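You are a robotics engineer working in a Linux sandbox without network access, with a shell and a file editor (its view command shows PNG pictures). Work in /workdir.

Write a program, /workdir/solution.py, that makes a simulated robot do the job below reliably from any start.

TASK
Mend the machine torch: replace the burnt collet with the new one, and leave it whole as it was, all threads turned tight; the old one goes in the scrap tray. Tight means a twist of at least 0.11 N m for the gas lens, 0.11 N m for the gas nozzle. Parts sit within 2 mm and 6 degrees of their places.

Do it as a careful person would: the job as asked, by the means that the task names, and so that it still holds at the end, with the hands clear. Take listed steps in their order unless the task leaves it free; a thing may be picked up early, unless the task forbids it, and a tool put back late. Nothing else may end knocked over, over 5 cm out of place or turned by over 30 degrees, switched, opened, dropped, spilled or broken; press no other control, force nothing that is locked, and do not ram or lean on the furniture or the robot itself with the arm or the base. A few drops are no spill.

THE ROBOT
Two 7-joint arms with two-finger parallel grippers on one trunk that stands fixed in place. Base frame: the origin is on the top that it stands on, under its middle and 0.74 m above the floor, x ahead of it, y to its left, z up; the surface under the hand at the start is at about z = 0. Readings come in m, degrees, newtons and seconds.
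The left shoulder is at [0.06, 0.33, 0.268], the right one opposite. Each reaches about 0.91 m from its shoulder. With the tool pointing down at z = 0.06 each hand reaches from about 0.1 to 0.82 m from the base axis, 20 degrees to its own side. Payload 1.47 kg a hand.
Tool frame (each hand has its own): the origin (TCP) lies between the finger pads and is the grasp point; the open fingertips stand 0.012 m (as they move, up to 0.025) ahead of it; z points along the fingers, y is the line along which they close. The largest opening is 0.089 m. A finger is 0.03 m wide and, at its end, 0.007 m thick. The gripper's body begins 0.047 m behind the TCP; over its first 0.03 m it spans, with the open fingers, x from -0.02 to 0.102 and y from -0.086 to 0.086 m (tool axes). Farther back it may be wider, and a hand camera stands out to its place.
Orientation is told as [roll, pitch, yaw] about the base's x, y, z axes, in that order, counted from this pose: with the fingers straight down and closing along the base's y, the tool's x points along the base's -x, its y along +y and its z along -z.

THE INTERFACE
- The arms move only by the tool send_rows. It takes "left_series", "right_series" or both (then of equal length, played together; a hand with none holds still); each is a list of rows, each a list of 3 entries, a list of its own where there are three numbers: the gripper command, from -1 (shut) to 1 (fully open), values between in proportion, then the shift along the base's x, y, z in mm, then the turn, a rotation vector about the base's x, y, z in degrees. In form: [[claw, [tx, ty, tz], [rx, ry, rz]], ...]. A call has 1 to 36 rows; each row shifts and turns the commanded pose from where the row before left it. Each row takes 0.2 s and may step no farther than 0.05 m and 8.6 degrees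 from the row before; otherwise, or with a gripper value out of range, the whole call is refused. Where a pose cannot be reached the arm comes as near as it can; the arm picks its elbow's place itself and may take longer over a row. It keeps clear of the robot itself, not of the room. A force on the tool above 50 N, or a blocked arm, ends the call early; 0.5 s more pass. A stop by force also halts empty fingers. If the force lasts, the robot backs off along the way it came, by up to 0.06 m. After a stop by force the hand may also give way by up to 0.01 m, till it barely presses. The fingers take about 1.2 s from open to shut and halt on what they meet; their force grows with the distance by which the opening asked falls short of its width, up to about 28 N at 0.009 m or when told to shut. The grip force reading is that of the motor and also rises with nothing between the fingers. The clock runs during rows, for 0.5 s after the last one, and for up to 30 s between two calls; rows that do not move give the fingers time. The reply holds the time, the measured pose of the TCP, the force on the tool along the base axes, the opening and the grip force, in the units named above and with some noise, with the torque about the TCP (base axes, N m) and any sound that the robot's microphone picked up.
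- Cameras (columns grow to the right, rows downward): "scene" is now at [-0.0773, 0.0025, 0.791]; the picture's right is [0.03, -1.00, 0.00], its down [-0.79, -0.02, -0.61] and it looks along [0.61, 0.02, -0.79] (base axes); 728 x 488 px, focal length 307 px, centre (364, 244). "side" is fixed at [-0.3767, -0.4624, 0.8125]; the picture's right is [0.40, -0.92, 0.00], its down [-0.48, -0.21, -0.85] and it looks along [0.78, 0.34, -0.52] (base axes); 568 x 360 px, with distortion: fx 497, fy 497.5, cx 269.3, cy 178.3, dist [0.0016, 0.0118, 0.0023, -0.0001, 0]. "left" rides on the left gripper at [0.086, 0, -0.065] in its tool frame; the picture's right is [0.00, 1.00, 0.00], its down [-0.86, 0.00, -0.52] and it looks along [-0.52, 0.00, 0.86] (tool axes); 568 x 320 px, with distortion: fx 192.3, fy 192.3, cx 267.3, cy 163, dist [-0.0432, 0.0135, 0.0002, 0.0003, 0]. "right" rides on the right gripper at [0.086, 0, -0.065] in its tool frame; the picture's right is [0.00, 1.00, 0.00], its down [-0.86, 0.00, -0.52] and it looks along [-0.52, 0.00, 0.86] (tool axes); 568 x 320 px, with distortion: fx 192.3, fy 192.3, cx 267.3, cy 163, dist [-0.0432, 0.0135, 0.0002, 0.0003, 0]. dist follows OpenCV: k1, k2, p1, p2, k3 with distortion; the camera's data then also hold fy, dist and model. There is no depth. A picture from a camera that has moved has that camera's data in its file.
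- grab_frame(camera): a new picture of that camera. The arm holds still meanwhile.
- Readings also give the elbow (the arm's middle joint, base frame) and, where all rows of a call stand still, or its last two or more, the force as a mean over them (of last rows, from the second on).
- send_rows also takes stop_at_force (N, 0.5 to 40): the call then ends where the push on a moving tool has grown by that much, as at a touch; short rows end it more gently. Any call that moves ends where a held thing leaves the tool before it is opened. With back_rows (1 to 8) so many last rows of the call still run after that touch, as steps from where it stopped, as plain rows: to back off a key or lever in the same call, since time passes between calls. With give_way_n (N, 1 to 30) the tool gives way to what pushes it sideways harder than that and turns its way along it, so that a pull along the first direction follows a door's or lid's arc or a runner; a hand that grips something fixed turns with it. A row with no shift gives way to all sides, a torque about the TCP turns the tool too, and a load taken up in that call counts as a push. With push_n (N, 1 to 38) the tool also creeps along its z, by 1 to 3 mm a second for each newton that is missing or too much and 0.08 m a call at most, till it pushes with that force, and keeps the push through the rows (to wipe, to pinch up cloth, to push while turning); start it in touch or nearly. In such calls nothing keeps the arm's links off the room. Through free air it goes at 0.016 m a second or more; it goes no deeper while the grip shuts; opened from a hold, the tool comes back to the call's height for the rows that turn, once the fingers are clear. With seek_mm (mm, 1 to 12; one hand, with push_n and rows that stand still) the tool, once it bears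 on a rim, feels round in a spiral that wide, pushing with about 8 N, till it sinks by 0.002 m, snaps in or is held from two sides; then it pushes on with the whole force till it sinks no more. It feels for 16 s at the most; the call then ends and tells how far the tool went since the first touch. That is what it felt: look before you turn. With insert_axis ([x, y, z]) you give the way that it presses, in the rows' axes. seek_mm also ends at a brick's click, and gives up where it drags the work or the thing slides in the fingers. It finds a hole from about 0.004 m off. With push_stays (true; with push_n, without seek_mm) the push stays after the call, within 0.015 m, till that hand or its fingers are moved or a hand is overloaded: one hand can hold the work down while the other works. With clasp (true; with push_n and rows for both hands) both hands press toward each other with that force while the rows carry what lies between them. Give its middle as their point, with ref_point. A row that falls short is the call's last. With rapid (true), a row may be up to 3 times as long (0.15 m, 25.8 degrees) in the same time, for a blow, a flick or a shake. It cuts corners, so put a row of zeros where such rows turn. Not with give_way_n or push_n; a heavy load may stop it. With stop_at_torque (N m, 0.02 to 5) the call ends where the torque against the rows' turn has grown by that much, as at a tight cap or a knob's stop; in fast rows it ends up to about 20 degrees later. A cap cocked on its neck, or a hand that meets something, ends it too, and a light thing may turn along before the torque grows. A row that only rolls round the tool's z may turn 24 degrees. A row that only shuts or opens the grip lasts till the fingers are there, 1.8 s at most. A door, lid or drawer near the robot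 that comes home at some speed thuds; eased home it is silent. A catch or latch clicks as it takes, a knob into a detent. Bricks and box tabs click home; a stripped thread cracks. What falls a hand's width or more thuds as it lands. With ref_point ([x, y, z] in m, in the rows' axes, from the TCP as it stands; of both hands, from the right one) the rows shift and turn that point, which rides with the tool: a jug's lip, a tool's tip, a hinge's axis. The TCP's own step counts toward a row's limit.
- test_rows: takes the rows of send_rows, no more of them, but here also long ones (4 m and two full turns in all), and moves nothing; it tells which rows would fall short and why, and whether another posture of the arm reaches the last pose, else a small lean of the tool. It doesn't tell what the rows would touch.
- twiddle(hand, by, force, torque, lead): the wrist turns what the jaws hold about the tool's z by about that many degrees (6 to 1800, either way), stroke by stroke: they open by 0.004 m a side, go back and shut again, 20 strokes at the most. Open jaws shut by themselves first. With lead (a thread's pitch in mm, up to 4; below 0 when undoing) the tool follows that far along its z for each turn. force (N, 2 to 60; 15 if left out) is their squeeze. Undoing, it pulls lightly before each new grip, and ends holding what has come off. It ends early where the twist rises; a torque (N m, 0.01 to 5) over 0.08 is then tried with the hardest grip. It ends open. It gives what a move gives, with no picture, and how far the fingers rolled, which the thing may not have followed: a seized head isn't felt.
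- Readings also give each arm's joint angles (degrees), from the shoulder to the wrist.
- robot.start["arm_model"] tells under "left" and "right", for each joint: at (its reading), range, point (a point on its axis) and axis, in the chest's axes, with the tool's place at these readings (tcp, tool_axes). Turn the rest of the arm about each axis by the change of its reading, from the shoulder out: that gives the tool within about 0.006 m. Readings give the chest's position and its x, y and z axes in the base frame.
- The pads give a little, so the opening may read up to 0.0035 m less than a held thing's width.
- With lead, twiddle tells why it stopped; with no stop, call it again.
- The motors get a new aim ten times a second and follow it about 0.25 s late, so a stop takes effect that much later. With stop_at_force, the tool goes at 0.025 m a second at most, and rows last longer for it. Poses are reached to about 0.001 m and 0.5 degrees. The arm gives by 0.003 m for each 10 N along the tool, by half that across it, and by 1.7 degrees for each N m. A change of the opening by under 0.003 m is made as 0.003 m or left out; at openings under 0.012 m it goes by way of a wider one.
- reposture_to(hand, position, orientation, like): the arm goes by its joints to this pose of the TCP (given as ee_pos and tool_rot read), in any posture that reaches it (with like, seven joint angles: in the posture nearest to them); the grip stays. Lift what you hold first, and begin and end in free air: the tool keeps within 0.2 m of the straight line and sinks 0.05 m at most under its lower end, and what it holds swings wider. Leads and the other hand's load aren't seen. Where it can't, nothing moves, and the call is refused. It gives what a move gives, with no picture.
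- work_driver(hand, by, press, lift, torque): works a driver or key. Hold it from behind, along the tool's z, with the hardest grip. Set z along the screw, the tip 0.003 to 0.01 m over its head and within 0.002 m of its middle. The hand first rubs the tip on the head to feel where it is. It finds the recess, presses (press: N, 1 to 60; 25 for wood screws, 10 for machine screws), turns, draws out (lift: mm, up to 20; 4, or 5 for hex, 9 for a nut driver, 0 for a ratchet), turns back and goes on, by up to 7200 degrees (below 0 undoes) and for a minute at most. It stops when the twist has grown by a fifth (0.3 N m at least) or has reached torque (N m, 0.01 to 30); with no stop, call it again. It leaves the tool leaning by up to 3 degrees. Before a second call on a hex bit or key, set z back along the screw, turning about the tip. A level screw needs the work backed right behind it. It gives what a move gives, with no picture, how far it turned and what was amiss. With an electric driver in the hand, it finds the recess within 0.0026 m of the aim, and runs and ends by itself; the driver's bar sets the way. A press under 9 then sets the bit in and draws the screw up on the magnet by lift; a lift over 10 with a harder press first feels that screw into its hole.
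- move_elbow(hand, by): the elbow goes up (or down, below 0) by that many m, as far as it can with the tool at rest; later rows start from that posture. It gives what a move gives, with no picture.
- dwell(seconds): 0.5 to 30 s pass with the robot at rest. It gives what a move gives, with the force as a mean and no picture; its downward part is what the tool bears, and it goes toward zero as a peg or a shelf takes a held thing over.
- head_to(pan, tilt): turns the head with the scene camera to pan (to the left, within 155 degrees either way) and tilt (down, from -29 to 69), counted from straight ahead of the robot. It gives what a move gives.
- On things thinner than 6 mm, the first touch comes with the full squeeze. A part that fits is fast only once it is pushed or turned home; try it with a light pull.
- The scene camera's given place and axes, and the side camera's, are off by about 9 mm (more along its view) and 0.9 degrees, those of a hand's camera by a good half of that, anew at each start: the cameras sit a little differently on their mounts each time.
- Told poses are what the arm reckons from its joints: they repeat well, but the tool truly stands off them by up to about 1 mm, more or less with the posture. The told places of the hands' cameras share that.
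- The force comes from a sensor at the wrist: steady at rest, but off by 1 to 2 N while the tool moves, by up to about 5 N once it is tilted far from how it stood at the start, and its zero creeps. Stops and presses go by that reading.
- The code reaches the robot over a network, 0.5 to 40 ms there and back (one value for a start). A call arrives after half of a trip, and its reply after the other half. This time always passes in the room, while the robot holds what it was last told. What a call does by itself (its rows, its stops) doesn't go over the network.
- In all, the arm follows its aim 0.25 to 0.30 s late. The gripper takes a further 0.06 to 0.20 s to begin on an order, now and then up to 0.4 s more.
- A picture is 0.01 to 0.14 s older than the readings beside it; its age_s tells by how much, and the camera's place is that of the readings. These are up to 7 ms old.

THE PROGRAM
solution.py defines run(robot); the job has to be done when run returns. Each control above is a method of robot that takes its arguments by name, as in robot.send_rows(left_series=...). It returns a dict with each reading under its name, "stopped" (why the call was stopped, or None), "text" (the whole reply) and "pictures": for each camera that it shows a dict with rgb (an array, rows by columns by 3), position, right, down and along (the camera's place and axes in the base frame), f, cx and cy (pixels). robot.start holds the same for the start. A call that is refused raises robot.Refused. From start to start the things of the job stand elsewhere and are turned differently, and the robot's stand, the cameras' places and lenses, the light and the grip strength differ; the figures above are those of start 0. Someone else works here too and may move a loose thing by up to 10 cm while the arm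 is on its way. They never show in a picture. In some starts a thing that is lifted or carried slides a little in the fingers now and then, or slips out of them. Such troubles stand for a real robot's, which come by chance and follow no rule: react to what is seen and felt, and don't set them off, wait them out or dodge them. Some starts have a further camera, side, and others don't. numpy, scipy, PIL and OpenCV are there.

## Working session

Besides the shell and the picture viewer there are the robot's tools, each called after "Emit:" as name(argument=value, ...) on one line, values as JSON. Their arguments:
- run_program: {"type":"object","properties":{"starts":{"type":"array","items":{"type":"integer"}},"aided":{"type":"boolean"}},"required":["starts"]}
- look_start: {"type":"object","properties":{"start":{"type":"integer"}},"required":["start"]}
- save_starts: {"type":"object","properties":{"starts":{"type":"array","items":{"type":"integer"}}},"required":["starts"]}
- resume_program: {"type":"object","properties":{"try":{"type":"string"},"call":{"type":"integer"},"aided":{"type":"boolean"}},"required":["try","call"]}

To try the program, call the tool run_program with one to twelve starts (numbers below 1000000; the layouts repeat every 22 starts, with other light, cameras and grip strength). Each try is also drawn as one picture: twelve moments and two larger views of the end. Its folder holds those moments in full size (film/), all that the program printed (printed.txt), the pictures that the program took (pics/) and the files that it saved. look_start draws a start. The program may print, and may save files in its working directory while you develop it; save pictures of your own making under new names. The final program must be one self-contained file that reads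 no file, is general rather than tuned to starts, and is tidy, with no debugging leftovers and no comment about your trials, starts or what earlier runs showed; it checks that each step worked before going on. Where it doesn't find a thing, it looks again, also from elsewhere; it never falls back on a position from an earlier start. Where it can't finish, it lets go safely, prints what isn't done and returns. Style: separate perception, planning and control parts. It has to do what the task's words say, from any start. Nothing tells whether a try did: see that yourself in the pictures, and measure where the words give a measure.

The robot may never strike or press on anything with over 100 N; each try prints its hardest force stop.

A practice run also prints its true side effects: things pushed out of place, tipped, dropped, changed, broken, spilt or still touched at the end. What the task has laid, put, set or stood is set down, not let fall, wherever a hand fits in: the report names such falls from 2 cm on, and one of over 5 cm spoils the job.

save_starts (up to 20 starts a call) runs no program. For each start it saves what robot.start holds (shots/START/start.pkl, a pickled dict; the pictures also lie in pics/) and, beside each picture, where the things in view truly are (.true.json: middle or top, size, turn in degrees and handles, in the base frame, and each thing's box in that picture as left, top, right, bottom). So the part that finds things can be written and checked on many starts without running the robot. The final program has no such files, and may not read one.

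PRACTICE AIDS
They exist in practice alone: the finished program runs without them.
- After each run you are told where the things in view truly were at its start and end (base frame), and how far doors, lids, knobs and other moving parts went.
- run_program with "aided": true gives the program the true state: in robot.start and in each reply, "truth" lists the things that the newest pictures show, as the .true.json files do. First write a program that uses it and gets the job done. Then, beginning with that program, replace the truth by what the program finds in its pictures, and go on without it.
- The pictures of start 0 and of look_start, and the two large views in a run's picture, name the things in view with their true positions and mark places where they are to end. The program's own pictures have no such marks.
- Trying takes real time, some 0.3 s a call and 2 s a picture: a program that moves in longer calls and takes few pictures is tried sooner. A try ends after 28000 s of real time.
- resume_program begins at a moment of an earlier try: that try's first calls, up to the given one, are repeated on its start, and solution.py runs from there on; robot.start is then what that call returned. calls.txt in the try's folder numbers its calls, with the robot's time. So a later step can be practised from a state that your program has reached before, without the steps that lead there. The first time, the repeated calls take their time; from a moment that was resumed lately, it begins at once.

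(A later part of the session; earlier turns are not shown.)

```bash
cd /workdir; cat src/g_plan* src/h_arm*
```

```text
# ----------------------------------------------------------------------------
# Planning
# ----------------------------------------------------------------------------

FINGER_REACH = 0.0245    # from the TCP to the tips of nearly shut fingers
FINGER_HALF_WIDTH = 0.013
FINGER_ROOM = 0.020      # how much wider than a part the fingers open round it
TIGHT_ROOM = 0.006       # the same, where other things leave no more
FULL_OPENING = 0.0887
UPPER_ARM, FOREARM, WRIST_BACK, WRIST_ASIDE, ARM_STRETCH = 0.298, 0.351, 0.247, 0.076, 0.632
MOST_SWING = 115.0       # of the hand's camera, from pointing away from the shoulder
MOST_TILT = 65.0
ROW_TURN = 8.0
LEAST_BEND = 20.0        # of the wrist; a straighter one may flip over


def tool_axes(yaw, tilt=0.0):
    """The fingers point down, tilted toward the camera's side, which lies at `yaw`."""
    return turn("z", yaw) @ turn("y", -tilt) @ np.diag([1.0, -1.0, -1.0])


def tilt_of(tool):
    return float(np.degrees(np.arccos(np.clip(-tool.axes[2, 2], -1, 1))))


def tilt_cost(tilt):
    return (tilt / 12) ** 2 if tilt < MOST_TILT else np.inf


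def tips_height(tool):
    return tool((0, 0, FINGER_REACH))[2] - FINGER_HALF_WIDTH * abs(tool.axes[2, 0])


def hovering(tool, height):
    """The pose from which open fingers come down to this one, square to their closing line, with tips this high."""
    way = UP - tool.axes[2, 1] * tool.axes[:, 1]
    return tool.shifted(max(height - tips_height(tool), 0) * way / way[2])


def hand_balls(opening):
    """Balls (x, y, z, radius) that fill out the hand, in the tool's frame."""
    balls = [(0.086, 0, -0.068, 0.024), (0.05, 0, -0.085, 0.015),
             (0, 0, -0.13, 0.048), (0, 0, -0.18, 0.045), (0, 0, -0.24, 0.055)]
    for side in (-1, 1):
        balls += [(x, side * (opening / 2 + 0.004), z, 0.0045)
                  for x in (-0.011, 0, 0.011) for z in (0.019, 0.010, 0.001)]
        balls += [(x, side * (opening / 2 + 0.007), -0.012, 0.009) for x in (-0.007, 0.007)]
        balls += [(0, side * (opening / 2 + 0.013), -0.030, 0.017), (0, side * (opening / 2 + 0.022), -0.058, 0.020),
                  (0, side * 0.035, -0.068, 0.022), (0, side * 0.02, -0.09, 0.04)]
    return np.array(balls)


def held_balls(part, grip):
    corners = np.vstack([piece[::4] if len(piece) > 8 else piece for piece in part.shape])
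    return np.column_stack([grip(corners), np.zeros(len(corners))])


def between(start, end, spin, share):
    """The pose part way along a straight move that turns by `spin` about the vertical."""
    rest = turn("z", -spin) @ end.axes @ start.axes.T
    lean = Rotation.from_rotvec(share * Rotation.from_matrix(rest).as_rotvec()).as_matrix()
    return Pose(start.place + share * (end.place - start.place), turn("z", share * spin) @ lean @ start.axes)


def steps(start, end, spin, length):
    """Poses evenly along a straight move, no more than this length and a row's turn apart; the last is its end."""
    rest = Rotation.from_matrix(turn("z", -spin) @ end.axes @ start.axes.T).magnitude()
    count = max(np.linalg.norm(end.place - start.place) / length, (abs(spin) + np.degrees(rest)) / ROW_TURN, 1)
    count = int(np.ceil(count))
    return [between(start, end, spin, (k + 1) / count) for k in range(count)]


def rise(world, part, pose):
    """How far a part has to rise from this pose till it is free to move sideways."""
    bearer = world.bearer(pose.place)
    if world.socket(pose) is TORCH:
        return part.seat[2] + part.entry + 0.007 - pose.place[2]
    return max(0.015, bearer.height + 0.008 - part.bottom(pose)) if bearer in (HOLDER, TRAY) else 0.015


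def resting(part, spot, attitudes):
    """The poses in which a part rests on a spot with one of these attitudes, whichever way it faces."""
    return [part.at_rest(spot, turn("z", yaw) @ axes) for axes in attitudes
            for yaw in range(0, 360 if part.symmetry or axes[2, 2] < 0.9 else 1, 30)]


def upright_grasps(part, pose, exact):
    """Lists of the tool's poses for taking a standing part, each with a penalty. `exact` ones suit its seat."""
    for aside in (0,) if exact else (0, -0.009, 0.009):
        for tilt in (0,) if exact and part.thread else (0, 10, 20, 30, 40):
            tips = (0, 0, part.pinch + 0.005 * np.tan(np.radians(tilt)))
            yield 10 * (aside != 0), [pose * Pose(tips, tool_axes(yaw, tilt)) * Pose((aside, 0, -FINGER_REACH))
                                      for yaw in range(0, 360, 180 if part.symmetry else 15)]


def fallen_grasps(part, pose):
    """Lists of the tool's poses for taking a part that is not upright, each with one closing line and a penalty."""
    axes = part.unspun(pose).axes
    lines = [(axes @ turn("z", spin)[:, 1], part.holds, 0) for spin in range(0, 180, 90 if part.symmetry else 30)]
    if not part.symmetry and part is not ELECTRODE:
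        lines.append((axes[:, 2], [part.height / 2], 3))
    most_slope = max(0.3, min(abs(line[2]) for line, *_ in lines))
    for bite, shallow in ((0.006, 0), (0.003, 3), (0.0, 6 if part is ELECTRODE else 20)):
        for line, holds, endwise in (entry for entry in lines if abs(entry[0][2]) <= most_slope):
            down = line[2] * line - UP
            down /= np.linalg.norm(down)
            attitudes = [np.column_stack([np.cross(across, down), across, down]) @ turn("y", tilt)
                         for across in (line, -line) for tilt in (0, -20, 20, -35, 35, -45, 45, -55, 55)]
            for rank, hold in enumerate(holds):
                for aside in (0, bite - FINGER_HALF_WIDTH, FINGER_HALF_WIDTH - bite):
                    pad = Pose((aside, 0, FINGER_REACH - bite)).inverse()
                    yield (shallow + endwise + 50 * line[2] ** 2 + rank + (aside != 0),
                           [Pose(pose((0, 0, hold)), attitude) * pad for attitude in attitudes])


def grip_on(part, pose, tool):
    """The part's pose in the tool's frame once the fingers have shut on it and centred it."""
    grip = tool.inverse() * pose
    return Pose(grip.place * (1, 0, 1) - (0, part.ends(grip.axes[1]).mean(), 0), grip.axes)


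def holding(part, grip, berth):
    """The tool's poses that hold a part at this berth. A round part may be spun about its axis."""
    if part.symmetry:
        spins = [0]
    else:
        spins = range(0, 360, 15) if upright(berth) else [heading(-berth.axes[2]) - heading(grip.axes[2])]
    return [berth * Pose(axes=turn("z", spin)) * grip.inverse() for spin in spins]


@dataclass
class Grasp:
    cost: float = np.inf
    tool: Pose = None
    opening: float = 0.0


class Planner:
    """Chooses one arm's poses and ways among the things in `world` (thing: pose)."""

    def __init__(self, side, shoulders, world):
        self.side, self.world = side, world
        self.shoulder = shoulders[side]
        self.fixtures = [(HEAD_POST, Pose()), *((ARM_FOOT if other == side else RESTING_ARM, Pose.level(*at[:2]))
                                                for other, at in shoulders.items())]
        self.failed = []    # grasps that have not worked

    def bearing(self, place):
        return heading(place - self.shoulder)

    def swing(self, tool):
        return wrap(tool.yaw - self.bearing(tool.place))

    def wrist(self, tool):
        """Where the forearm ends."""
        along = tool.axes[:, 2]
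        back = self.shoulder - tool.place
        inward = back - (back @ along) * along
        return tool.place - WRIST_BACK * along + WRIST_ASIDE * inward / np.linalg.norm(inward)

    def stretch(self, tool):
        """How far the arm's two long links have to span."""
        return float(np.linalg.norm(self.wrist(tool) - self.shoulder))

    def bend(self, tool):
        """How much more steeply than the forearm the fingers point down, with the elbow up."""
        span, stretch = self.wrist(tool) - self.shoulder, self.stretch(tool)
        cosine = (stretch ** 2 + FOREARM ** 2 - UPPER_ARM ** 2) / (2 * stretch * FOREARM)
        outward = tool.axes[:, 2] @ turn("z", self.bearing(tool.place))[:, 0]
        return np.degrees(np.arctan2(-tool.axes[2, 2], outward) + np.arcsin(span[2] / stretch)
                          - np.arccos(np.clip(cosine, -1, 1)))

    def highest_elbow(self, tool):
        span, stretch = self.wrist(tool) - self.shoulder, self.stretch(tool)
        cosine = (stretch ** 2 + UPPER_ARM ** 2 - FOREARM ** 2) / (2 * stretch * UPPER_ARM)
        return self.shoulder[2] + UPPER_ARM * np.sin(np.arcsin(span[2] / stretch) + np.arccos(np.clip(cosine, -1, 1)))

    def reaches(self, tool):
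        return (apart(tool.place, self.shoulder) > 0.19 and self.stretch(tool) <= ARM_STRETCH
                and self.bend(tool) > LEAST_BEND)

    def gaps(self, tools, balls, things):
        """For each pose, the room that the hand and forearm leave to each of the things, fixtures and bench."""
        centres = []
        for tool in tools:
            wrist = self.wrist(tool)
            forearm = wrist + np.outer((0, 0.14, 0.28, 0.42), self.shoulder + 0.2 * UP - wrist)
            centres.append(np.vstack([tool(balls[:, :3]), forearm]))
        centres, radii = np.vstack(centres), np.concatenate([balls[:, 3], np.full(4, 0.06)])
        things = [*things.items(), *self.fixtures, (BENCH, Pose())]
        return np.column_stack([(thing.distance(pose.inverse()(centres)).reshape(len(tools), -1) - radii).min(1)
                                - 0.01 * (thing is LEAFLET) for thing, pose in things])

    def costs(self, tools, opening, things, lift=0.0):
        """How awkward each pose is among these things, with room to rise from it; infinite if it can't be taken."""
        costs = np.full(len(tools), np.inf)
        fit = [k for k, tool in enumerate(tools) if tilt_of(tool) < MOST_TILT and abs(self.swing(tool)) <= MOST_SWING
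               and self.reaches(tool) and self.reaches(tool.raised(lift))]
        if fit:
            gaps = self.gaps([tools[k].raised(h) for k in fit for h in (0, lift)], hand_balls(opening), things)
            for k, gap in zip(fit, gaps.reshape(len(fit), 2, -1).min(1)):
                if gap.min() > 0.002:
                    costs[k] = (4 * (np.maximum(1 - gap[:-1] / 0.035, 0) ** 2).sum() + tilt_cost(tilt_of(tools[k]))
                                + 0.5 * (self.swing(tools[k]) / MOST_SWING) ** 2
                                + max(self.stretch(tools[k]) - 0.60, 0) / 0.04)
        return costs

    def allows(self, tool, opening):
        return bool(np.isfinite(self.costs([tool], opening, self.world)[0]))

    def obstacles(self, part, pose):
        """The things to keep clear of, when the hand has to come close to a part with this pose."""
        socket = self.world.socket(pose)
        return self.world.without(part, *([socket, *self.world.riders(socket)] if socket else []))

    def placing(self, part, grip, berths):
        """The least cost of holding the part at one of these berths, and the tool's pose for it."""
        tools = [tool for berth in berths for tool in holding(part, grip, berth)]
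        costs = self.costs([tool.raised(0.003) for tool in tools], part.span(grip.axes[1]) + FINGER_ROOM,
                           self.obstacles(part, berths[0]), rise(self.world, part, berths[0]))
        return float(costs.min()), tools[int(np.argmin(costs))]

    def grasp(self, part, pose, berths, most=np.inf):
        """The best grasp, at less than the `most` cost, for taking the part from this pose to one of these berths."""
        if upright(pose):
            exact = TORCH in (self.world.socket(pose), self.world.socket(berths[0]))
            options, things = list(upright_grasps(part, pose, exact)), self.obstacles(part, pose)
        else:
            options, things = list(fallen_grasps(part, pose)), {**self.world, part: pose}
        stands, best = all(map(upright, berths)), Grasp(most)
        for room, cramped in ((FINGER_ROOM, 0), (TIGHT_ROOM, 20)):
            for penalty, tools in options:
                opening, penalty = part.span(tools[0].axes[:, 1] @ pose.axes) + room, penalty + cramped
                tools = [tool for tool in tools if penalty + tilt_cost(tilt_of(tool))
                         + (tilt_cost(angle(tool.axes[:, 2], -pose.axes[:, 2])) if stands else 0) < best.cost]
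                costs = self.costs(tools, opening, things, rise(self.world, part, pose)) + penalty
                for cost, tool in sorted(zip(costs, tools), key=lambda option: option[0]):
                    cost += 10 * sum(np.linalg.norm(tool.place - other.place) < 0.005
                                     and np.trace(tool.axes.T @ other.axes) > 2.97 for other in self.failed)
                    if cost < best.cost:
                        cost += self.placing(part, grip_on(part, pose, tool), berths)[0]
                        best = Grasp(cost, tool, opening) if cost < best.cost else best
        return best if best.tool else Grasp()

    def within_reach(self, tool):
        """This pose, drawn in toward the shoulder as far as it has to be."""
        inward = turn("z", self.bearing(tool.place)) @ (-0.005, 0, 0)
        while self.stretch(tool) > ARM_STRETCH and apart(tool.place, self.shoulder) > 0.3:
            tool = tool.shifted(inward)
        return tool

    def way(self, start, goal, swing, balls, things):
        """Legs (pose, spin) up, across and down, no higher than keeps the hand clear. It turns with little tilt.

        `swing` is the camera's present swing, with the full turns that the wrist has made.
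        """
        spin = wrap(self.bearing(goal.place) - self.bearing(start.place)) + self.swing(goal) - swing
        wanted = np.minimum(self.gaps([start, goal], balls, things).min(0) - 0.003, 0.025)
        options = []
        for height in np.arange(min(start.place[2], goal.place[2]), 0.46, 0.03):
            first, last = (self.within_reach(end.raised(max(height - end.place[2], 0))) for end in (start, goal))
            legs = [(first, 0.0), (last, spin), (goal, 0.0)]
            if max(tilt_of(start), tilt_of(goal)) > 12 and abs(spin) > 20:
                second, third = (self.within_reach(Pose(end.place, tool_axes(end.yaw))) for end in (first, last))
                legs[1:2] = [(second, 0.0), (third, spin), (last, 0.0)]
            tools = [tool for (begin, _), (end, turning) in zip([(start, 0.0), *legs], legs)
                     for tool in steps(begin, end, turning, 0.012)]
            options.append(((self.gaps(tools, balls, things) - wanted).min(), legs))
            if options[-1][0] >= 0:
                break
        return max(options, key=lambda option: option[0])[1]

    def viewpoints(self, spot, height, opening):
        """Poses, at least this high over a spot, from which the hand's camera looks at it from up to three sides."""
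        poses = []
        for swing in (-95, 0, 95):
            axes = tool_axes(self.bearing(spot) + swing)
            wanted = [Pose(spot + z * UP + axes[:, 0] * (0.6 * z - 0.047), axes) for z in np.arange(height, 0.3, 0.03)]
            tools = [self.within_reach(tool) for tool in wanted]
            costs, gaps = self.costs(tools, opening, self.world), self.gaps(tools, hand_balls(opening), self.world)
            poses += [tool for tool, aim, cost, gap in zip(tools, wanted, costs, gaps.min(1))
                      if cost < 6 and gap > 0.018 and apart(tool.place, aim.place) < height][:1]
        return poses

    def rest_pose(self):
        """Out to its own side, clear of the work and of the scene camera's view."""
        bearing = 65.0 * np.sign(self.shoulder[1])
        place = self.shoulder + turn("z", bearing) @ (0.33, 0, 0.15)
        return Pose(place, tool_axes(bearing - 90.0 * np.sign(bearing)))

    def free_spot(self, part, roomy=False):
        """A place near the torch for the part, with room round it for the hand; if `roomy`, for a tilted hand."""
        torch, (wanted, stretch) = self.world[TORCH], (0.14, 0.52) if roomy else (0.09, 0.59)
        spots = torch([(x, y, 0) for x in np.linspace(-0.4, 0.4, 41) for y in np.linspace(-0.22, 0.22, 23)])
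        room = np.min([thing.distance(pose.inverse()(spots + height * UP)) - girth
                       for thing, pose in [*self.world.items(), *self.fixtures] if thing is not part
                       for height, girth in ((0.005, 0.0), (0.12, 0.04))], axis=0)
        scores = [min(gap, wanted) - 0.1 * apart(spot, torch.place)
                  - 2 * max(self.stretch(Pose(spot + 0.15 * UP, tool_axes(0))) - stretch, 0)
                  - max(0.28 - apart(spot, self.shoulder), 0) - max(0.2 - apart(spot, (0, 0)), 0)
                  for spot, gap in zip(spots, room)]
        return spots[int(np.argmax(scores))]


def best_grasp(planners, part, pose, berths, most=np.inf):
    """The planner whose arm suits best for this move, and its grasp. The first planner is preferred."""
    first, best = planners[0], planners[0].grasp(part, pose, berths, most)
    other = planners[1].grasp(part, pose, berths, min(best.cost, most) - 3)
    return (planners[1], replace(other, cost=other.cost + 3)) if other.tool else (first, best)


def stopover(planners, part, pose, berths):
    """A pose on the bench from which the part is more easily taken to these berths; None if there is no need."""
    least, stop = best_grasp(planners, part, pose, berths)[1].cost, None
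    if least < 45 or (part is ELECTRODE and upright(pose)):
        return None
    spots = {tuple(planner.free_spot(part, roomy=not upright(pose))) for planner in planners}
    attitudes = [np.eye(3)] if upright(pose) else [part.levelled(pose, [side]) for side in part.sides]
    attitudes = sorted(attitudes, key=lambda axes: -axes[2] @ pose.axes[2])[:2]
    for option in (option for spot in spots for option in resting(part, spot, attitudes)):
        cost = 5 + best_grasp(planners, part, option, berths, least - 5)[1].cost
        if cost < least:
            cost += best_grasp(planners, part, pose, [option], least - cost)[1].cost
            least, stop = (cost, option) if cost < least else (least, stop)
    if np.isinf(least):     # it may take more stages; the first brings it into the open as it is
        for spot in (spot for spot in spots if apart(spot, pose.place) > 0.05):
            for option in resting(part, spot, [part.levelled(pose, part.attitudes)]):
                cost = best_grasp(planners, part, pose, [option], least)[1].cost
                least, stop = (cost, option) if cost < least else (least, stop)
    return stop


# ----------------------------------------------------------------------------
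# Control
# ----------------------------------------------------------------------------

STILL = (np.zeros(3), np.zeros(3))
MOST_ROWS = 36


class Arm:
    """Moves one arm and its gripper. `aim` is the commanded pose and `tool` the measured one."""

    def __init__(self, robot, side, planner):
        self.robot, self.side, self.planner = robot, side, planner
        self.readings = robot.start
        self.aim, self.asked_opening = self.tool, self.opening
        self.load, self.grip = None, None
        model = robot.start["arm_model"][side]
        self.wrist_sense = -np.sign(np.dot(model["axis"][6], model["tool_axes"][2]))

    def reading(self, name):
        return np.array(self.readings[f"{self.side}_{name}"], float)

    @property
    def tool(self):
        axes = Rotation.from_euler("xyz", self.reading("tool_rot"), degrees=True).as_matrix()
        return Pose(self.reading("ee_pos"), axes @ np.diag([-1.0, 1.0, -1.0]))

    @property
    def opening(self):
        return float(self.reading("width"))

    @property
    def swing(self):
        """The camera's swing from pointing away from the shoulder, as the wrist is wound."""
        wound = self.wrist_sense * self.reading("joint angles")[6]
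        return wound + wrap(self.planner.swing(self.tool) - wound)

    @property
    def held(self):
        """The part in the hand, if there is one, with its pose."""
        return {self.load: self.tool * self.grip} if self.load else {}

    def holds(self, part, grip):
        return -0.0033 - part.taper < self.opening - part.span(grip.axes[1]) < 0.002

    def send(self, moves, **options):
        """Plays (shift, turn) rows, and tells whether something stopped them."""
        claw = float(np.clip(2 * self.asked_opening / FULL_OPENING - 1, -1, 1))
        # The robot takes shifts in tenths of a millimetre, so each row makes up for the one before.
        totals = np.round(np.cumsum([np.zeros(3)] + [shift for shift, _ in moves], axis=0), 4)
        moves = list(zip(np.diff(totals, axis=0), (spin for _, spin in moves)))
        for first in range(0, len(moves), MOST_ROWS):
            batch, before = moves[first:first + MOST_ROWS], self.aim
            rows = [[claw, np.round(1000 * shift, 1).tolist(), spin.tolist()] for shift, spin in batch]
            self.readings = self.robot.send_rows(**{f"{self.side}_series": rows}, **options)
            for shift, spin in batch:
                self.aim = Pose(self.aim.place + shift,
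                                Rotation.from_rotvec(spin, degrees=True).as_matrix() @ self.aim.axes)
            stopped = self.readings["stopped"]
            if stopped and "on the row's line" in stopped:
                way = self.aim.place - before.place
                self.aim = before.shifted(way * ((self.tool.place - before.place) @ way) / (way @ way + 1e-12))
            elif stopped or "push_n" in options or np.linalg.norm(self.aim.place - self.tool.place) > 0.005:
                self.aim = self.tool
            if self.load and not self.holds(self.load, self.grip):
                part, self.load = self.load, None
                raise Slip(part, self.tool.place)
            if stopped:
                return True
        return False

    def follow(self, legs, pace, **options):
        """Goes straight from pose to pose; each leg is (pose, spin about the vertical)."""
        tools = [self.aim]
        for goal, spin in legs:
            tools += steps(tools[-1], goal, spin, pace) + [goal]
        moves = [(b.place - a.place, Rotation.from_matrix(b.axes @ a.axes.T).as_rotvec(degrees=True))
                 for a, b in zip(tools, tools[1:])]
        return self.send(moves, **options)

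    def go(self, legs, pace):
        """Follows the legs through free air. A push may have left the robot's aim off; that is made up for."""
        goal = legs[-1][0]
        for _ in range(2):
            if self.follow(legs, pace):
                raise Setback("the hand has met something")
            miss = np.linalg.norm(self.tool.place - goal.place)
            if miss < 0.0015:
                return
            self.aim, legs = self.tool, [(goal, 0.0)]
        if miss > 0.004:
            raise Setback("the arm has fallen short")

    def move(self, goal):
        self.go([(goal, wrap(goal.yaw - self.aim.yaw))], 0.03)

    def travel(self, goal):
        """Goes round and over the things on the bench to this pose."""
        sag = self.planner.highest_elbow(self.tool) - self.reading("elbow")[2]
        if sag > 0.1:
            self.readings = self.robot.move_elbow(hand=self.side, by=float(sag))
            self.aim = self.tool
        balls = hand_balls(self.opening)
        if self.load:
            balls = np.vstack([balls, held_balls(self.load, self.grip)])
        legs = self.planner.way(self.aim, goal, self.swing, balls, self.planner.world.without(self.load))
        self.go(legs, 0.03 if self.load else 0.04)

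    def feel(self, goal, force, pace=0.005):
        """Goes slowly toward the goal, and tells whether it touched something on the way."""
        return self.follow([(goal, wrap(goal.yaw - self.aim.yaw))], pace, stop_at_force=force)

    def seek(self, force=6):
        """Feels round in a spiral till the held part sinks, then pushes it home."""
        self.send([STILL] * 2, push_n=force, seek_mm=4, insert_axis=[0, 0, -1])

    def roll(self, degrees, rate, lead=0.0, **options):
        """Turns about the vertical, rising by `lead` for each turn to the left."""
        count = int(np.ceil(abs(degrees) / rate))
        row = (lead * degrees / 360 / max(count, 1) * UP, degrees / max(count, 1) * UP)
        return self.send([row] * count + [STILL], **options)

    def resists_pull(self):
        """Lifts the held part a little, and comes down again if it holds the hand back."""
        self.send([STILL] * 2)
        before = self.reading("force")[2]
        self.send([(0.003 * UP, np.zeros(3)), STILL, STILL])
        resists = self.reading("force")[2] < before - 4
        if resists:
            self.send([(-0.003 * UP, np.zeros(3)), STILL])
        return resists

    def open(self, opening):
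        self.load, self.asked_opening = None, opening
        self.send([STILL])

    def shut_on(self, part, grip):
        self.asked_opening = 0.0
        self.send([STILL])
        if not self.holds(part, grip):
            raise Setback(f"the fingers have missed the {part.name}")
        self.load, self.grip = part, grip
```

```bash
cd /workdir; cat src/i_job*
```

```text
# ----------------------------------------------------------------------------
# The job
# ----------------------------------------------------------------------------

TIGHT = 0.11            # N m
FIRM = 2.2 * TIGHT      # the twist aimed at
STROKE = 220.0          # of the wrist, for each grip on a threaded part
SAFE_HEIGHT = 0.082     # over everything loose, wherever someone may have put it
SLIDE_ROOM = 0.018      # under a carried part, in case it slides down in the fingers
INSERTION_OFFSETS = (0, 0, 0.0012, -0.0012, 0)     # toward the camera, which is what it judges worst
SEARCH_RINGS = ((0, 1), (0.17, 6), (0.34, 8))     # radius, number of places
CALIBRATION_ROUND = ((-105, 0.23), (-50, 0.19), (0, 0.25), (50, 0.19), (105, 0.23))     # swing, height


class Job:
    def __init__(self, robot):
        start, self.world = robot.start, World()
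        shoulders = {side: np.add(start["chest position"], start["arm_model"][side]["point"][0])
                     for side in ("left", "right")}
        self.arms = [Arm(robot, side, Planner(side, shoulders, self.world)) for side in shoulders]
        self.arm = self.main = None     # the arm at work, and the one that suits the torch best
        self.eyes = Eyes(robot, self.world)
        self.steps = [(GUIDE, self.bench, "take the wire guide off"),
                      (NOZZLE, self.bench, "unscrew the gas nozzle"),
                      (LENS, self.bench, "unscrew the gas lens"),
                      (ELECTRODE, self.holder, "pull the electrode out"),
                      (OLD_COLLET, self.tray, "put the burnt collet in the scrap tray"),
                      (NEW_COLLET, self.seat, "fit the new collet"),
                      (ELECTRODE, self.seat, "fit the electrode"),
                      (LENS, self.seat, "screw the gas lens on"),
                      (NOZZLE, self.seat, "screw the gas nozzle on"),
                      (GUIDE, self.seat, "fit the wire guide")]

    @property
    def planners(self):
        return [arm.planner for arm in sorted(self.arms, key=lambda arm: arm is not self.main)]

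    def mend(self):
        try:
            self.survey()
        except Setback as setback:
            print(f"Looking about again, since {setback}.")
            self.survey()
        for part, destination, words in list(self.steps):
            try:
                self.transfer(part, destination)
            except Trouble as trouble:
                if part is not OLD_COLLET or self.arm.load or part in self.world.fitted():
                    raise
                print(f"Going on without the burnt collet, since {trouble}.")
            else:
                self.steps.remove((part, destination, words))
                print(f"Done: {words}.")

    def withdraw(self):
        """Sets down what is still in the hand, and takes the hand away from the work."""
        if self.arm is None:
            return
        for action in (self.free_hand, self.drop_gently, self.rest):
            try:
                action()
            except (Trouble, Setback, self.arm.robot.Refused) as trouble:
                print(f"While withdrawing: {trouble}.")

    # Where parts go: each destination gives the poses that will do there

    def seat(self, part):
        return [self.world.seat(part)]

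    def bench(self, part):
        return resting(part, self.main.planner.free_spot(part), [np.eye(3)])

    def holder(self, _):
        return [self.world.small_hole()]

    def tray(self, part):
        return resting(part, self.world[TRAY].place + GROUNDS[TRAY] * UP, [np.eye(3), *part.sides])

    def parking(self, part):
        return self.holder(part) if part is ELECTRODE else self.bench(part)

    def refuge(self, part):
        """Where the part in the hand can be set down as it is held."""
        planner = self.arm.planner
        options = [self.parking(part), resting(part, planner.free_spot(part), part.sides)]
        if part is ELECTRODE:   # it may be the holder's hole that the trouble was with
            options.reverse()
        return min(options, key=lambda berths: np.isinf(planner.placing(part, self.arm.grip, berths)[0]))

    # Looking about

    def survey(self):
        self.eyes.mounts.clear()
        for arm in self.arms:
            arm.move(arm.aim.raised(max(0.4 - arm.aim.place[2], 0)))
            arm.travel(arm.planner.rest_pose())
        self.eyes.find_torch()
        torch = self.world[TORCH].place
        self.main = min(self.arms, key=lambda arm: arm.planner.stretch(Pose(torch + 0.2 * UP, tool_axes(0))))
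        views = [self.eyes.overview, *self.use(self.main)]
        self.eyes.find_loose(views[:1], LEAFLET, torch, 0.7)
        for thing in (TRAY, HOLDER, SLOTTED_BLOCK, NEW_COLLET):
            if not self.eyes.find_loose(views, thing, torch, 0.5) and thing is not SLOTTED_BLOCK:
                self.search(thing, torch)

    def use(self, arm):
        """Brings this arm to the work and the other to rest; returns the views that calibrate its camera."""
        if self.arm not in (None, arm):
            self.rest()
        self.arm, views = arm, []
        while arm.side not in self.eyes.mounts:
            if len(views) > 2 * len(CALIBRATION_ROUND):
                raise Trouble("the torch can't be made out from the hand")
            torch, higher = self.world[TORCH].place, 0.005 * len(views)
            for swing, height in CALIBRATION_ROUND:
                over = Pose(torch + (height + higher) * UP, tool_axes(arm.planner.bearing(torch) + swing))
                arm.travel(arm.planner.within_reach(over))
                views.append(self.eyes.hand(arm))
            self.eyes.calibrate(arm.side, views)
        return views

    def rest(self):
        self.arm.travel(self.arm.planner.rest_pose())

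    def look_at(self, spot, height):
        """Views of a spot from up to three sides; the other arm takes them if it gets there much better."""
        arms = [self.arm] if self.arm.load else self.arms
        options = [(arm, arm.planner.viewpoints(spot, height, arm.opening)) for arm in arms]
        arm, tools = max(options, key=lambda option: len(option[1]) + 1.5 * (option[0] is self.arm))
        views = []
        for tool in tools:
            self.use(arm)
            try:
                arm.travel(tool)
            except Slip:
                raise
            except Setback:
                continue
            views.append(self.eyes.hand(arm))
        return views

    def search(self, thing, near):
        """Looks for a thing from above, ever farther round where it was; for a part also from close by."""
        tried = []
        for radius, count in SEARCH_RINGS:
            for bearing in np.arange(count) * 360 / count:
                centre = Pose.level(*near[:2], 0, bearing)((radius, 0, 0))
                views = self.look_at(centre, 0.23)
                if not views:
                    continue
                if not isinstance(thing, Part):
                    if self.eyes.find_loose(views, thing, centre, 0.3, self.arm.held):
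                        return
                    continue
                self.eyes.track(views[len(views) // 2])
                for spot in self.eyes.leads(views, thing, centre):
                    if all(apart(spot, other) > 0.025 for other in tried):
                        tried.append(spot)
                        close = self.look_at(spot, 0.11)
                        if len(close) > 1 and self.eyes.find_part(close, thing, spot):
                            return
        raise Trouble(f"the {thing.name} is nowhere to be seen")

    # Moving parts

    def transfer(self, part, destination):
        """Takes a part to its destination in as many stages as it needs. After a setback it finds the part anew."""
        unsure, fell = False, None
        for _ in range(12):
            try:
                if unsure:
                    self.free_hand()
                    self.search(part, self.world[part].place if part in self.world else fell)
                    if fell is None and self.may_stay(part, destination):
                        return
                stage = self.next_stage(part, destination)
                self.pick(part, stage)
                self.put(part, stage)
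                if stage == destination:
                    return
                unsure = not upright(self.world[part])  # once laid down, it may roll
            except Setback as setback:
                print(f"Trying again, since {setback}.")
                unsure, fell = True, setback.place if isinstance(setback, Slip) else fell
        raise Trouble(f"the {part.name} could not be moved")

    def may_stay(self, part, destination):
        """Whether a part that is to come off the torch is where it is wanted."""
        pose, bearer = self.world[part], self.world.bearer(destination(part)[0].place)
        there = self.world.bearer(pose.place) is bearer and (upright(pose) or bearer is TRAY)
        return there and destination != self.seat

    def next_stage(self, part, destination):
        """A part goes to its seat only from a true stand, and one that is hard to take on is first moved elsewhere."""
        pose = self.world[part]
        if destination == self.seat and not self.world.socket(pose) and angle(pose.axes[:, 2], UP) > 2:
            destination = self.parking
        stop = stopover(self.planners, part, pose, destination(part))
        return destination if stop is None else lambda _: [stop]

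    def free_hand(self):
        """Sets down a part that is being carried, or lets go of one that is not, and rises clear."""
        arm, part = self.arm, self.arm.load
        if part and part not in self.world:
            self.put(part, self.refuge)
        elif part or arm.asked_opening == 0:
            arm.open(arm.opening + 0.012)
        arm.move(arm.planner.within_reach(arm.aim.raised(0.05)))

    def drop_gently(self):
        """As a last resort, lowers a part to the bench however it is held."""
        arm = self.arm
        if arm.load:
            arm.travel(Pose(arm.planner.free_spot(arm.load) + 0.16 * UP, arm.aim.axes))
            arm.feel(arm.aim.raised(-0.15), 2)
            arm.open(arm.opening + FINGER_ROOM)
            self.free_hand()

    def pick(self, part, destination):
        grasp = self.approach(part, destination)
        arm, pose = self.arm, self.world[part]
        arm.planner.failed.append(grasp)    # till it has worked
        leeway = 0.0 if upright(pose) else 0.003    # beside a lying part the fingers may meet the ground
        if arm.feel(grasp.raised(-leeway), 4) and (not leeway or arm.tool.place[2] > grasp.place[2] + leeway):
            raise Setback(f"a finger has met something by the {part.name}")
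        arm.shut_on(part, grip_on(part, pose, Pose(arm.tool.place, grasp.axes)))
        if part.thread and part in self.world.fitted():
            self.unscrew(part, grasp)
        if arm.feel(arm.aim.raised(max(rise(self.world, part, arm.aim * arm.grip), 0)), 8):
            raise Setback(f"the {part.name} has stuck")
        del self.world[part]
        arm.planner.failed.clear()
        arm.move(arm.planner.within_reach(arm.aim.raised(SLIDE_ROOM)))

    def approach(self, part, destination):
        """Brings an open hand just over the part; returns the pose for the grasp, as the part is seen from there."""
        for _ in range(4):
            planned = self.world[part]
            planner, grasp = best_grasp(self.planners, part, planned, destination(part))
            if grasp.tool is None:
                raise Trouble(f"no hand can take the {part.name} where it has to go")
            arm = next(arm for arm in self.arms if arm.planner is planner)
            self.use(arm)
            arm.open(grasp.opening)
            arm.travel(planner.within_reach(hovering(grasp.tool, max(part.top(planned) + 0.012, SAFE_HEIGHT))))
            view = self.eyes.hand(arm)
            if not self.eyes.track(view):
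                break
        else:
            raise Setback("things keep moving")
        socket = self.world.socket(planned)
        seen = self.eyes.refine([view], socket or part) if socket or angle(planned.axes[:, 2], UP) < 2 else True
        if part is ELECTRODE and socket is HOLDER:
            seen = self.eyes.measure_lean([view, *self.side_views()])
        if not seen or self.eyes.misses(view, part):
            raise Setback(f"the {part.name} is not where it was")
        tool = self.world[part] * planned.inverse() * grasp.tool
        arm.move(hovering(tool, part.top(planned) + 0.008))
        return tool

    def side_views(self):
        arm, views = self.arm, []
        for tool in [arm.planner.within_reach(arm.aim * Pose((0, aside, 0))) for aside in (-0.05, 0.05)]:
            if arm.planner.allows(tool, arm.opening):
                arm.travel(tool)
                views.append(self.eyes.hand(arm))
        return views

    def put(self, part, destination):
        arm = self.arm
        goal = self.carry(part, destination)
        socket = self.world.socket(goal * arm.grip)
        if socket:
            goal = self.insert(part, goal, socket)
        elif arm.feel(goal.raised(0.008), 4) or not arm.feel(goal.raised(-0.010), 2, 0.002):
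            raise Setback(f"the {part.name} has not met the ground where it should")
        self.world[part] = goal * arm.grip
        if part.thread and socket:
            self.screw_on(part, goal)
        arm.open(arm.opening + FINGER_ROOM)
        if tilt_of(arm.aim) > 25:
            arm.move(arm.planner.within_reach(arm.aim * Pose((0, 0, -0.035))))
        arm.move(arm.planner.within_reach(hovering(arm.aim, part.top(self.world[part]) + 0.012)))
        if upright(self.world[part]) and self.eyes.misses(self.eyes.hand(arm), part):
            raise Setback(f"the {part.name} is not where it was put")

    def carry(self, part, destination):
        """Brings the held part over its destination; returns the tool's pose that holds it there."""
        arm = self.arm
        for _ in range(4):
            cost, goal = arm.planner.placing(part, arm.grip, destination(part))
            if np.isinf(cost):
                raise Setback(f"the {part.name} can't be put down from this grasp")
            berth = goal * arm.grip
            height = max(rise(self.world, part, berth) + SLIDE_ROOM, SAFE_HEIGHT - part.bottom(berth))
            arm.travel(arm.planner.within_reach(goal.raised(height)))
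            view = self.eyes.hand(arm)
            if upright(berth):
                self.eyes.check_grip(arm, view)
            if self.eyes.track(view, arm.held):
                continue
            bearer = self.world.bearer(berth.place)
            if bearer is None:
                return berth * arm.grip.inverse()
            before = self.world[bearer]
            if self.eyes.refine([view], bearer, arm.held) or bearer is TORCH:
                return self.world[bearer] * before.inverse() * berth * arm.grip.inverse()
            self.search(bearer, before.place)
        raise Setback("things keep moving")

    def insert(self, part, goal, socket):
        """Lowers the part home, or to the start of its thread; returns the tool's pose that holds it home."""
        arm, berth = self.arm, goal * self.arm.grip
        entry, rim = rise(self.world, part, berth), HOLE_DEPTH if socket is HOLDER else part.entry
        for attempt, aside in enumerate(INSERTION_OFFSETS):
            if attempt or socket is HOLDER:
                arm.move(goal.raised(entry + 0.010))
                view, before = self.eyes.hand(arm), self.world[socket]
                self.eyes.check_grip(arm, view, pressed=attempt > 0)
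                self.eyes.refine([view], socket, arm.held)
                berth = self.world[socket] * before.inverse() * berth
                goal = (berth * arm.grip.inverse()).shifted(turn("z", goal.yaw) @ (aside, 0, 0))
            arm.move(goal.raised(entry + 0.006))
            on_rim = part is ELECTRODE and arm.feel(goal.raised(rim - 0.005), 2, 0.001)   # a harder touch tips it
            if not on_rim and not arm.feel(goal.raised(part.thread - 0.010), 3, 0.004):
                arm.move(goal.raised(entry))
                raise Setback(f"the {part.name} has met nothing")
            if part is not ELECTRODE and arm.tool.place[2] - goal.place[2] - part.thread > 0.0018:
                arm.seek()
            short = arm.tool.place[2] - goal.place[2] - part.thread
            if short < 0.005:
                arm.grip = goal.raised(short).inverse() * berth
                return goal.raised(short)
            if on_rim:
                arm.grip = arm.tool.inverse() * (arm.tool * arm.grip).raised(rim - short)
                goal = berth * arm.grip.inverse()
            arm.move(arm.aim.raised(max(goal.place[2] + entry - arm.aim.place[2], 0.003)))
        raise Setback(f"the {part.name} has not gone home")

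    # Threads

    def rewind(self, part, place, swing):
        """Lets go of a threaded part and takes it again with the wrist turned to this swing."""
        arm, grip = self.arm, self.arm.grip
        arm.open(part.span(grip.axes[1]) + 0.014)
        arm.roll(swing - arm.swing, 23)
        arm.move(Pose(place, tool_axes(arm.aim.yaw)))
        arm.shut_on(part, grip)

    def unscrew(self, part, grasp):
        arm, risen = self.arm, self.world[part].place[2] - part.seat[2]
        home = grasp.place - risen * UP
        for _ in range(12):
            stroke = STROKE / 2 - arm.swing
            arm.roll(stroke, 15, THREAD_PITCH)
            risen += stroke * THREAD_PITCH / 360
            if risen > part.thread and not arm.resists_pull():
                return
            self.rewind(part, home + min(risen, part.thread) * UP, -STROKE / 2)
        raise Trouble(f"the {part.name} does not come off its thread")

    def screw_on(self, part, goal):
        """Turns the part till it bears well over the twist asked; a smaller margin does if the fingers slip."""
        arm, sunk, twists = self.arm, 0.0, []
        for _ in range(12):
            self.rewind(part, goal.place + max(part.thread - sunk, 0) * UP, STROKE / 2)
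            before, near_seat = arm.swing, sunk > part.thread - 0.8 * THREAD_PITCH
            if arm.roll(-STROKE, 6.5 if near_seat else 12, THREAD_PITCH, stop_at_torque=0.07):
                twists.append(self.tighten())
            sunk += (before - arm.swing) * THREAD_PITCH / 360
            if max(twists, default=0) > (FIRM if len(twists) < 3 else 1.35 * TIGHT):
                if sunk < 0.6 * part.thread:
                    raise Setback(f"the {part.name} has jammed on its thread")
                return
        raise Setback(f"the {part.name} does not come tight")

    def tighten(self):
        """Turns on by small steps; returns the highest twist that the part has borne over two of them."""
        arm, twists, borne = self.arm, [], 0.0
        while borne <= FIRM and len(twists) < 20 and arm.swing > -STROKE / 2 - 20:
            arm.roll(-2, 2)
            twists.append(arm.reading("wrist_torque")[2])
            if len(twists) > 1:
                borne = max(borne, min(twists[-2:]))
            if len(twists) > 3 and np.mean(twists[-4:]) < 0.04:
                break
        return borne


def run(robot):
    job = Job(robot)
    try:
        job.mend()
    except (Trouble, Setback, robot.Refused) as trouble:
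        print(f"Stopped, since {trouble}.")
    job.withdraw()
    for *_, words in job.steps:
        print(f"Not done: {words}.")
```

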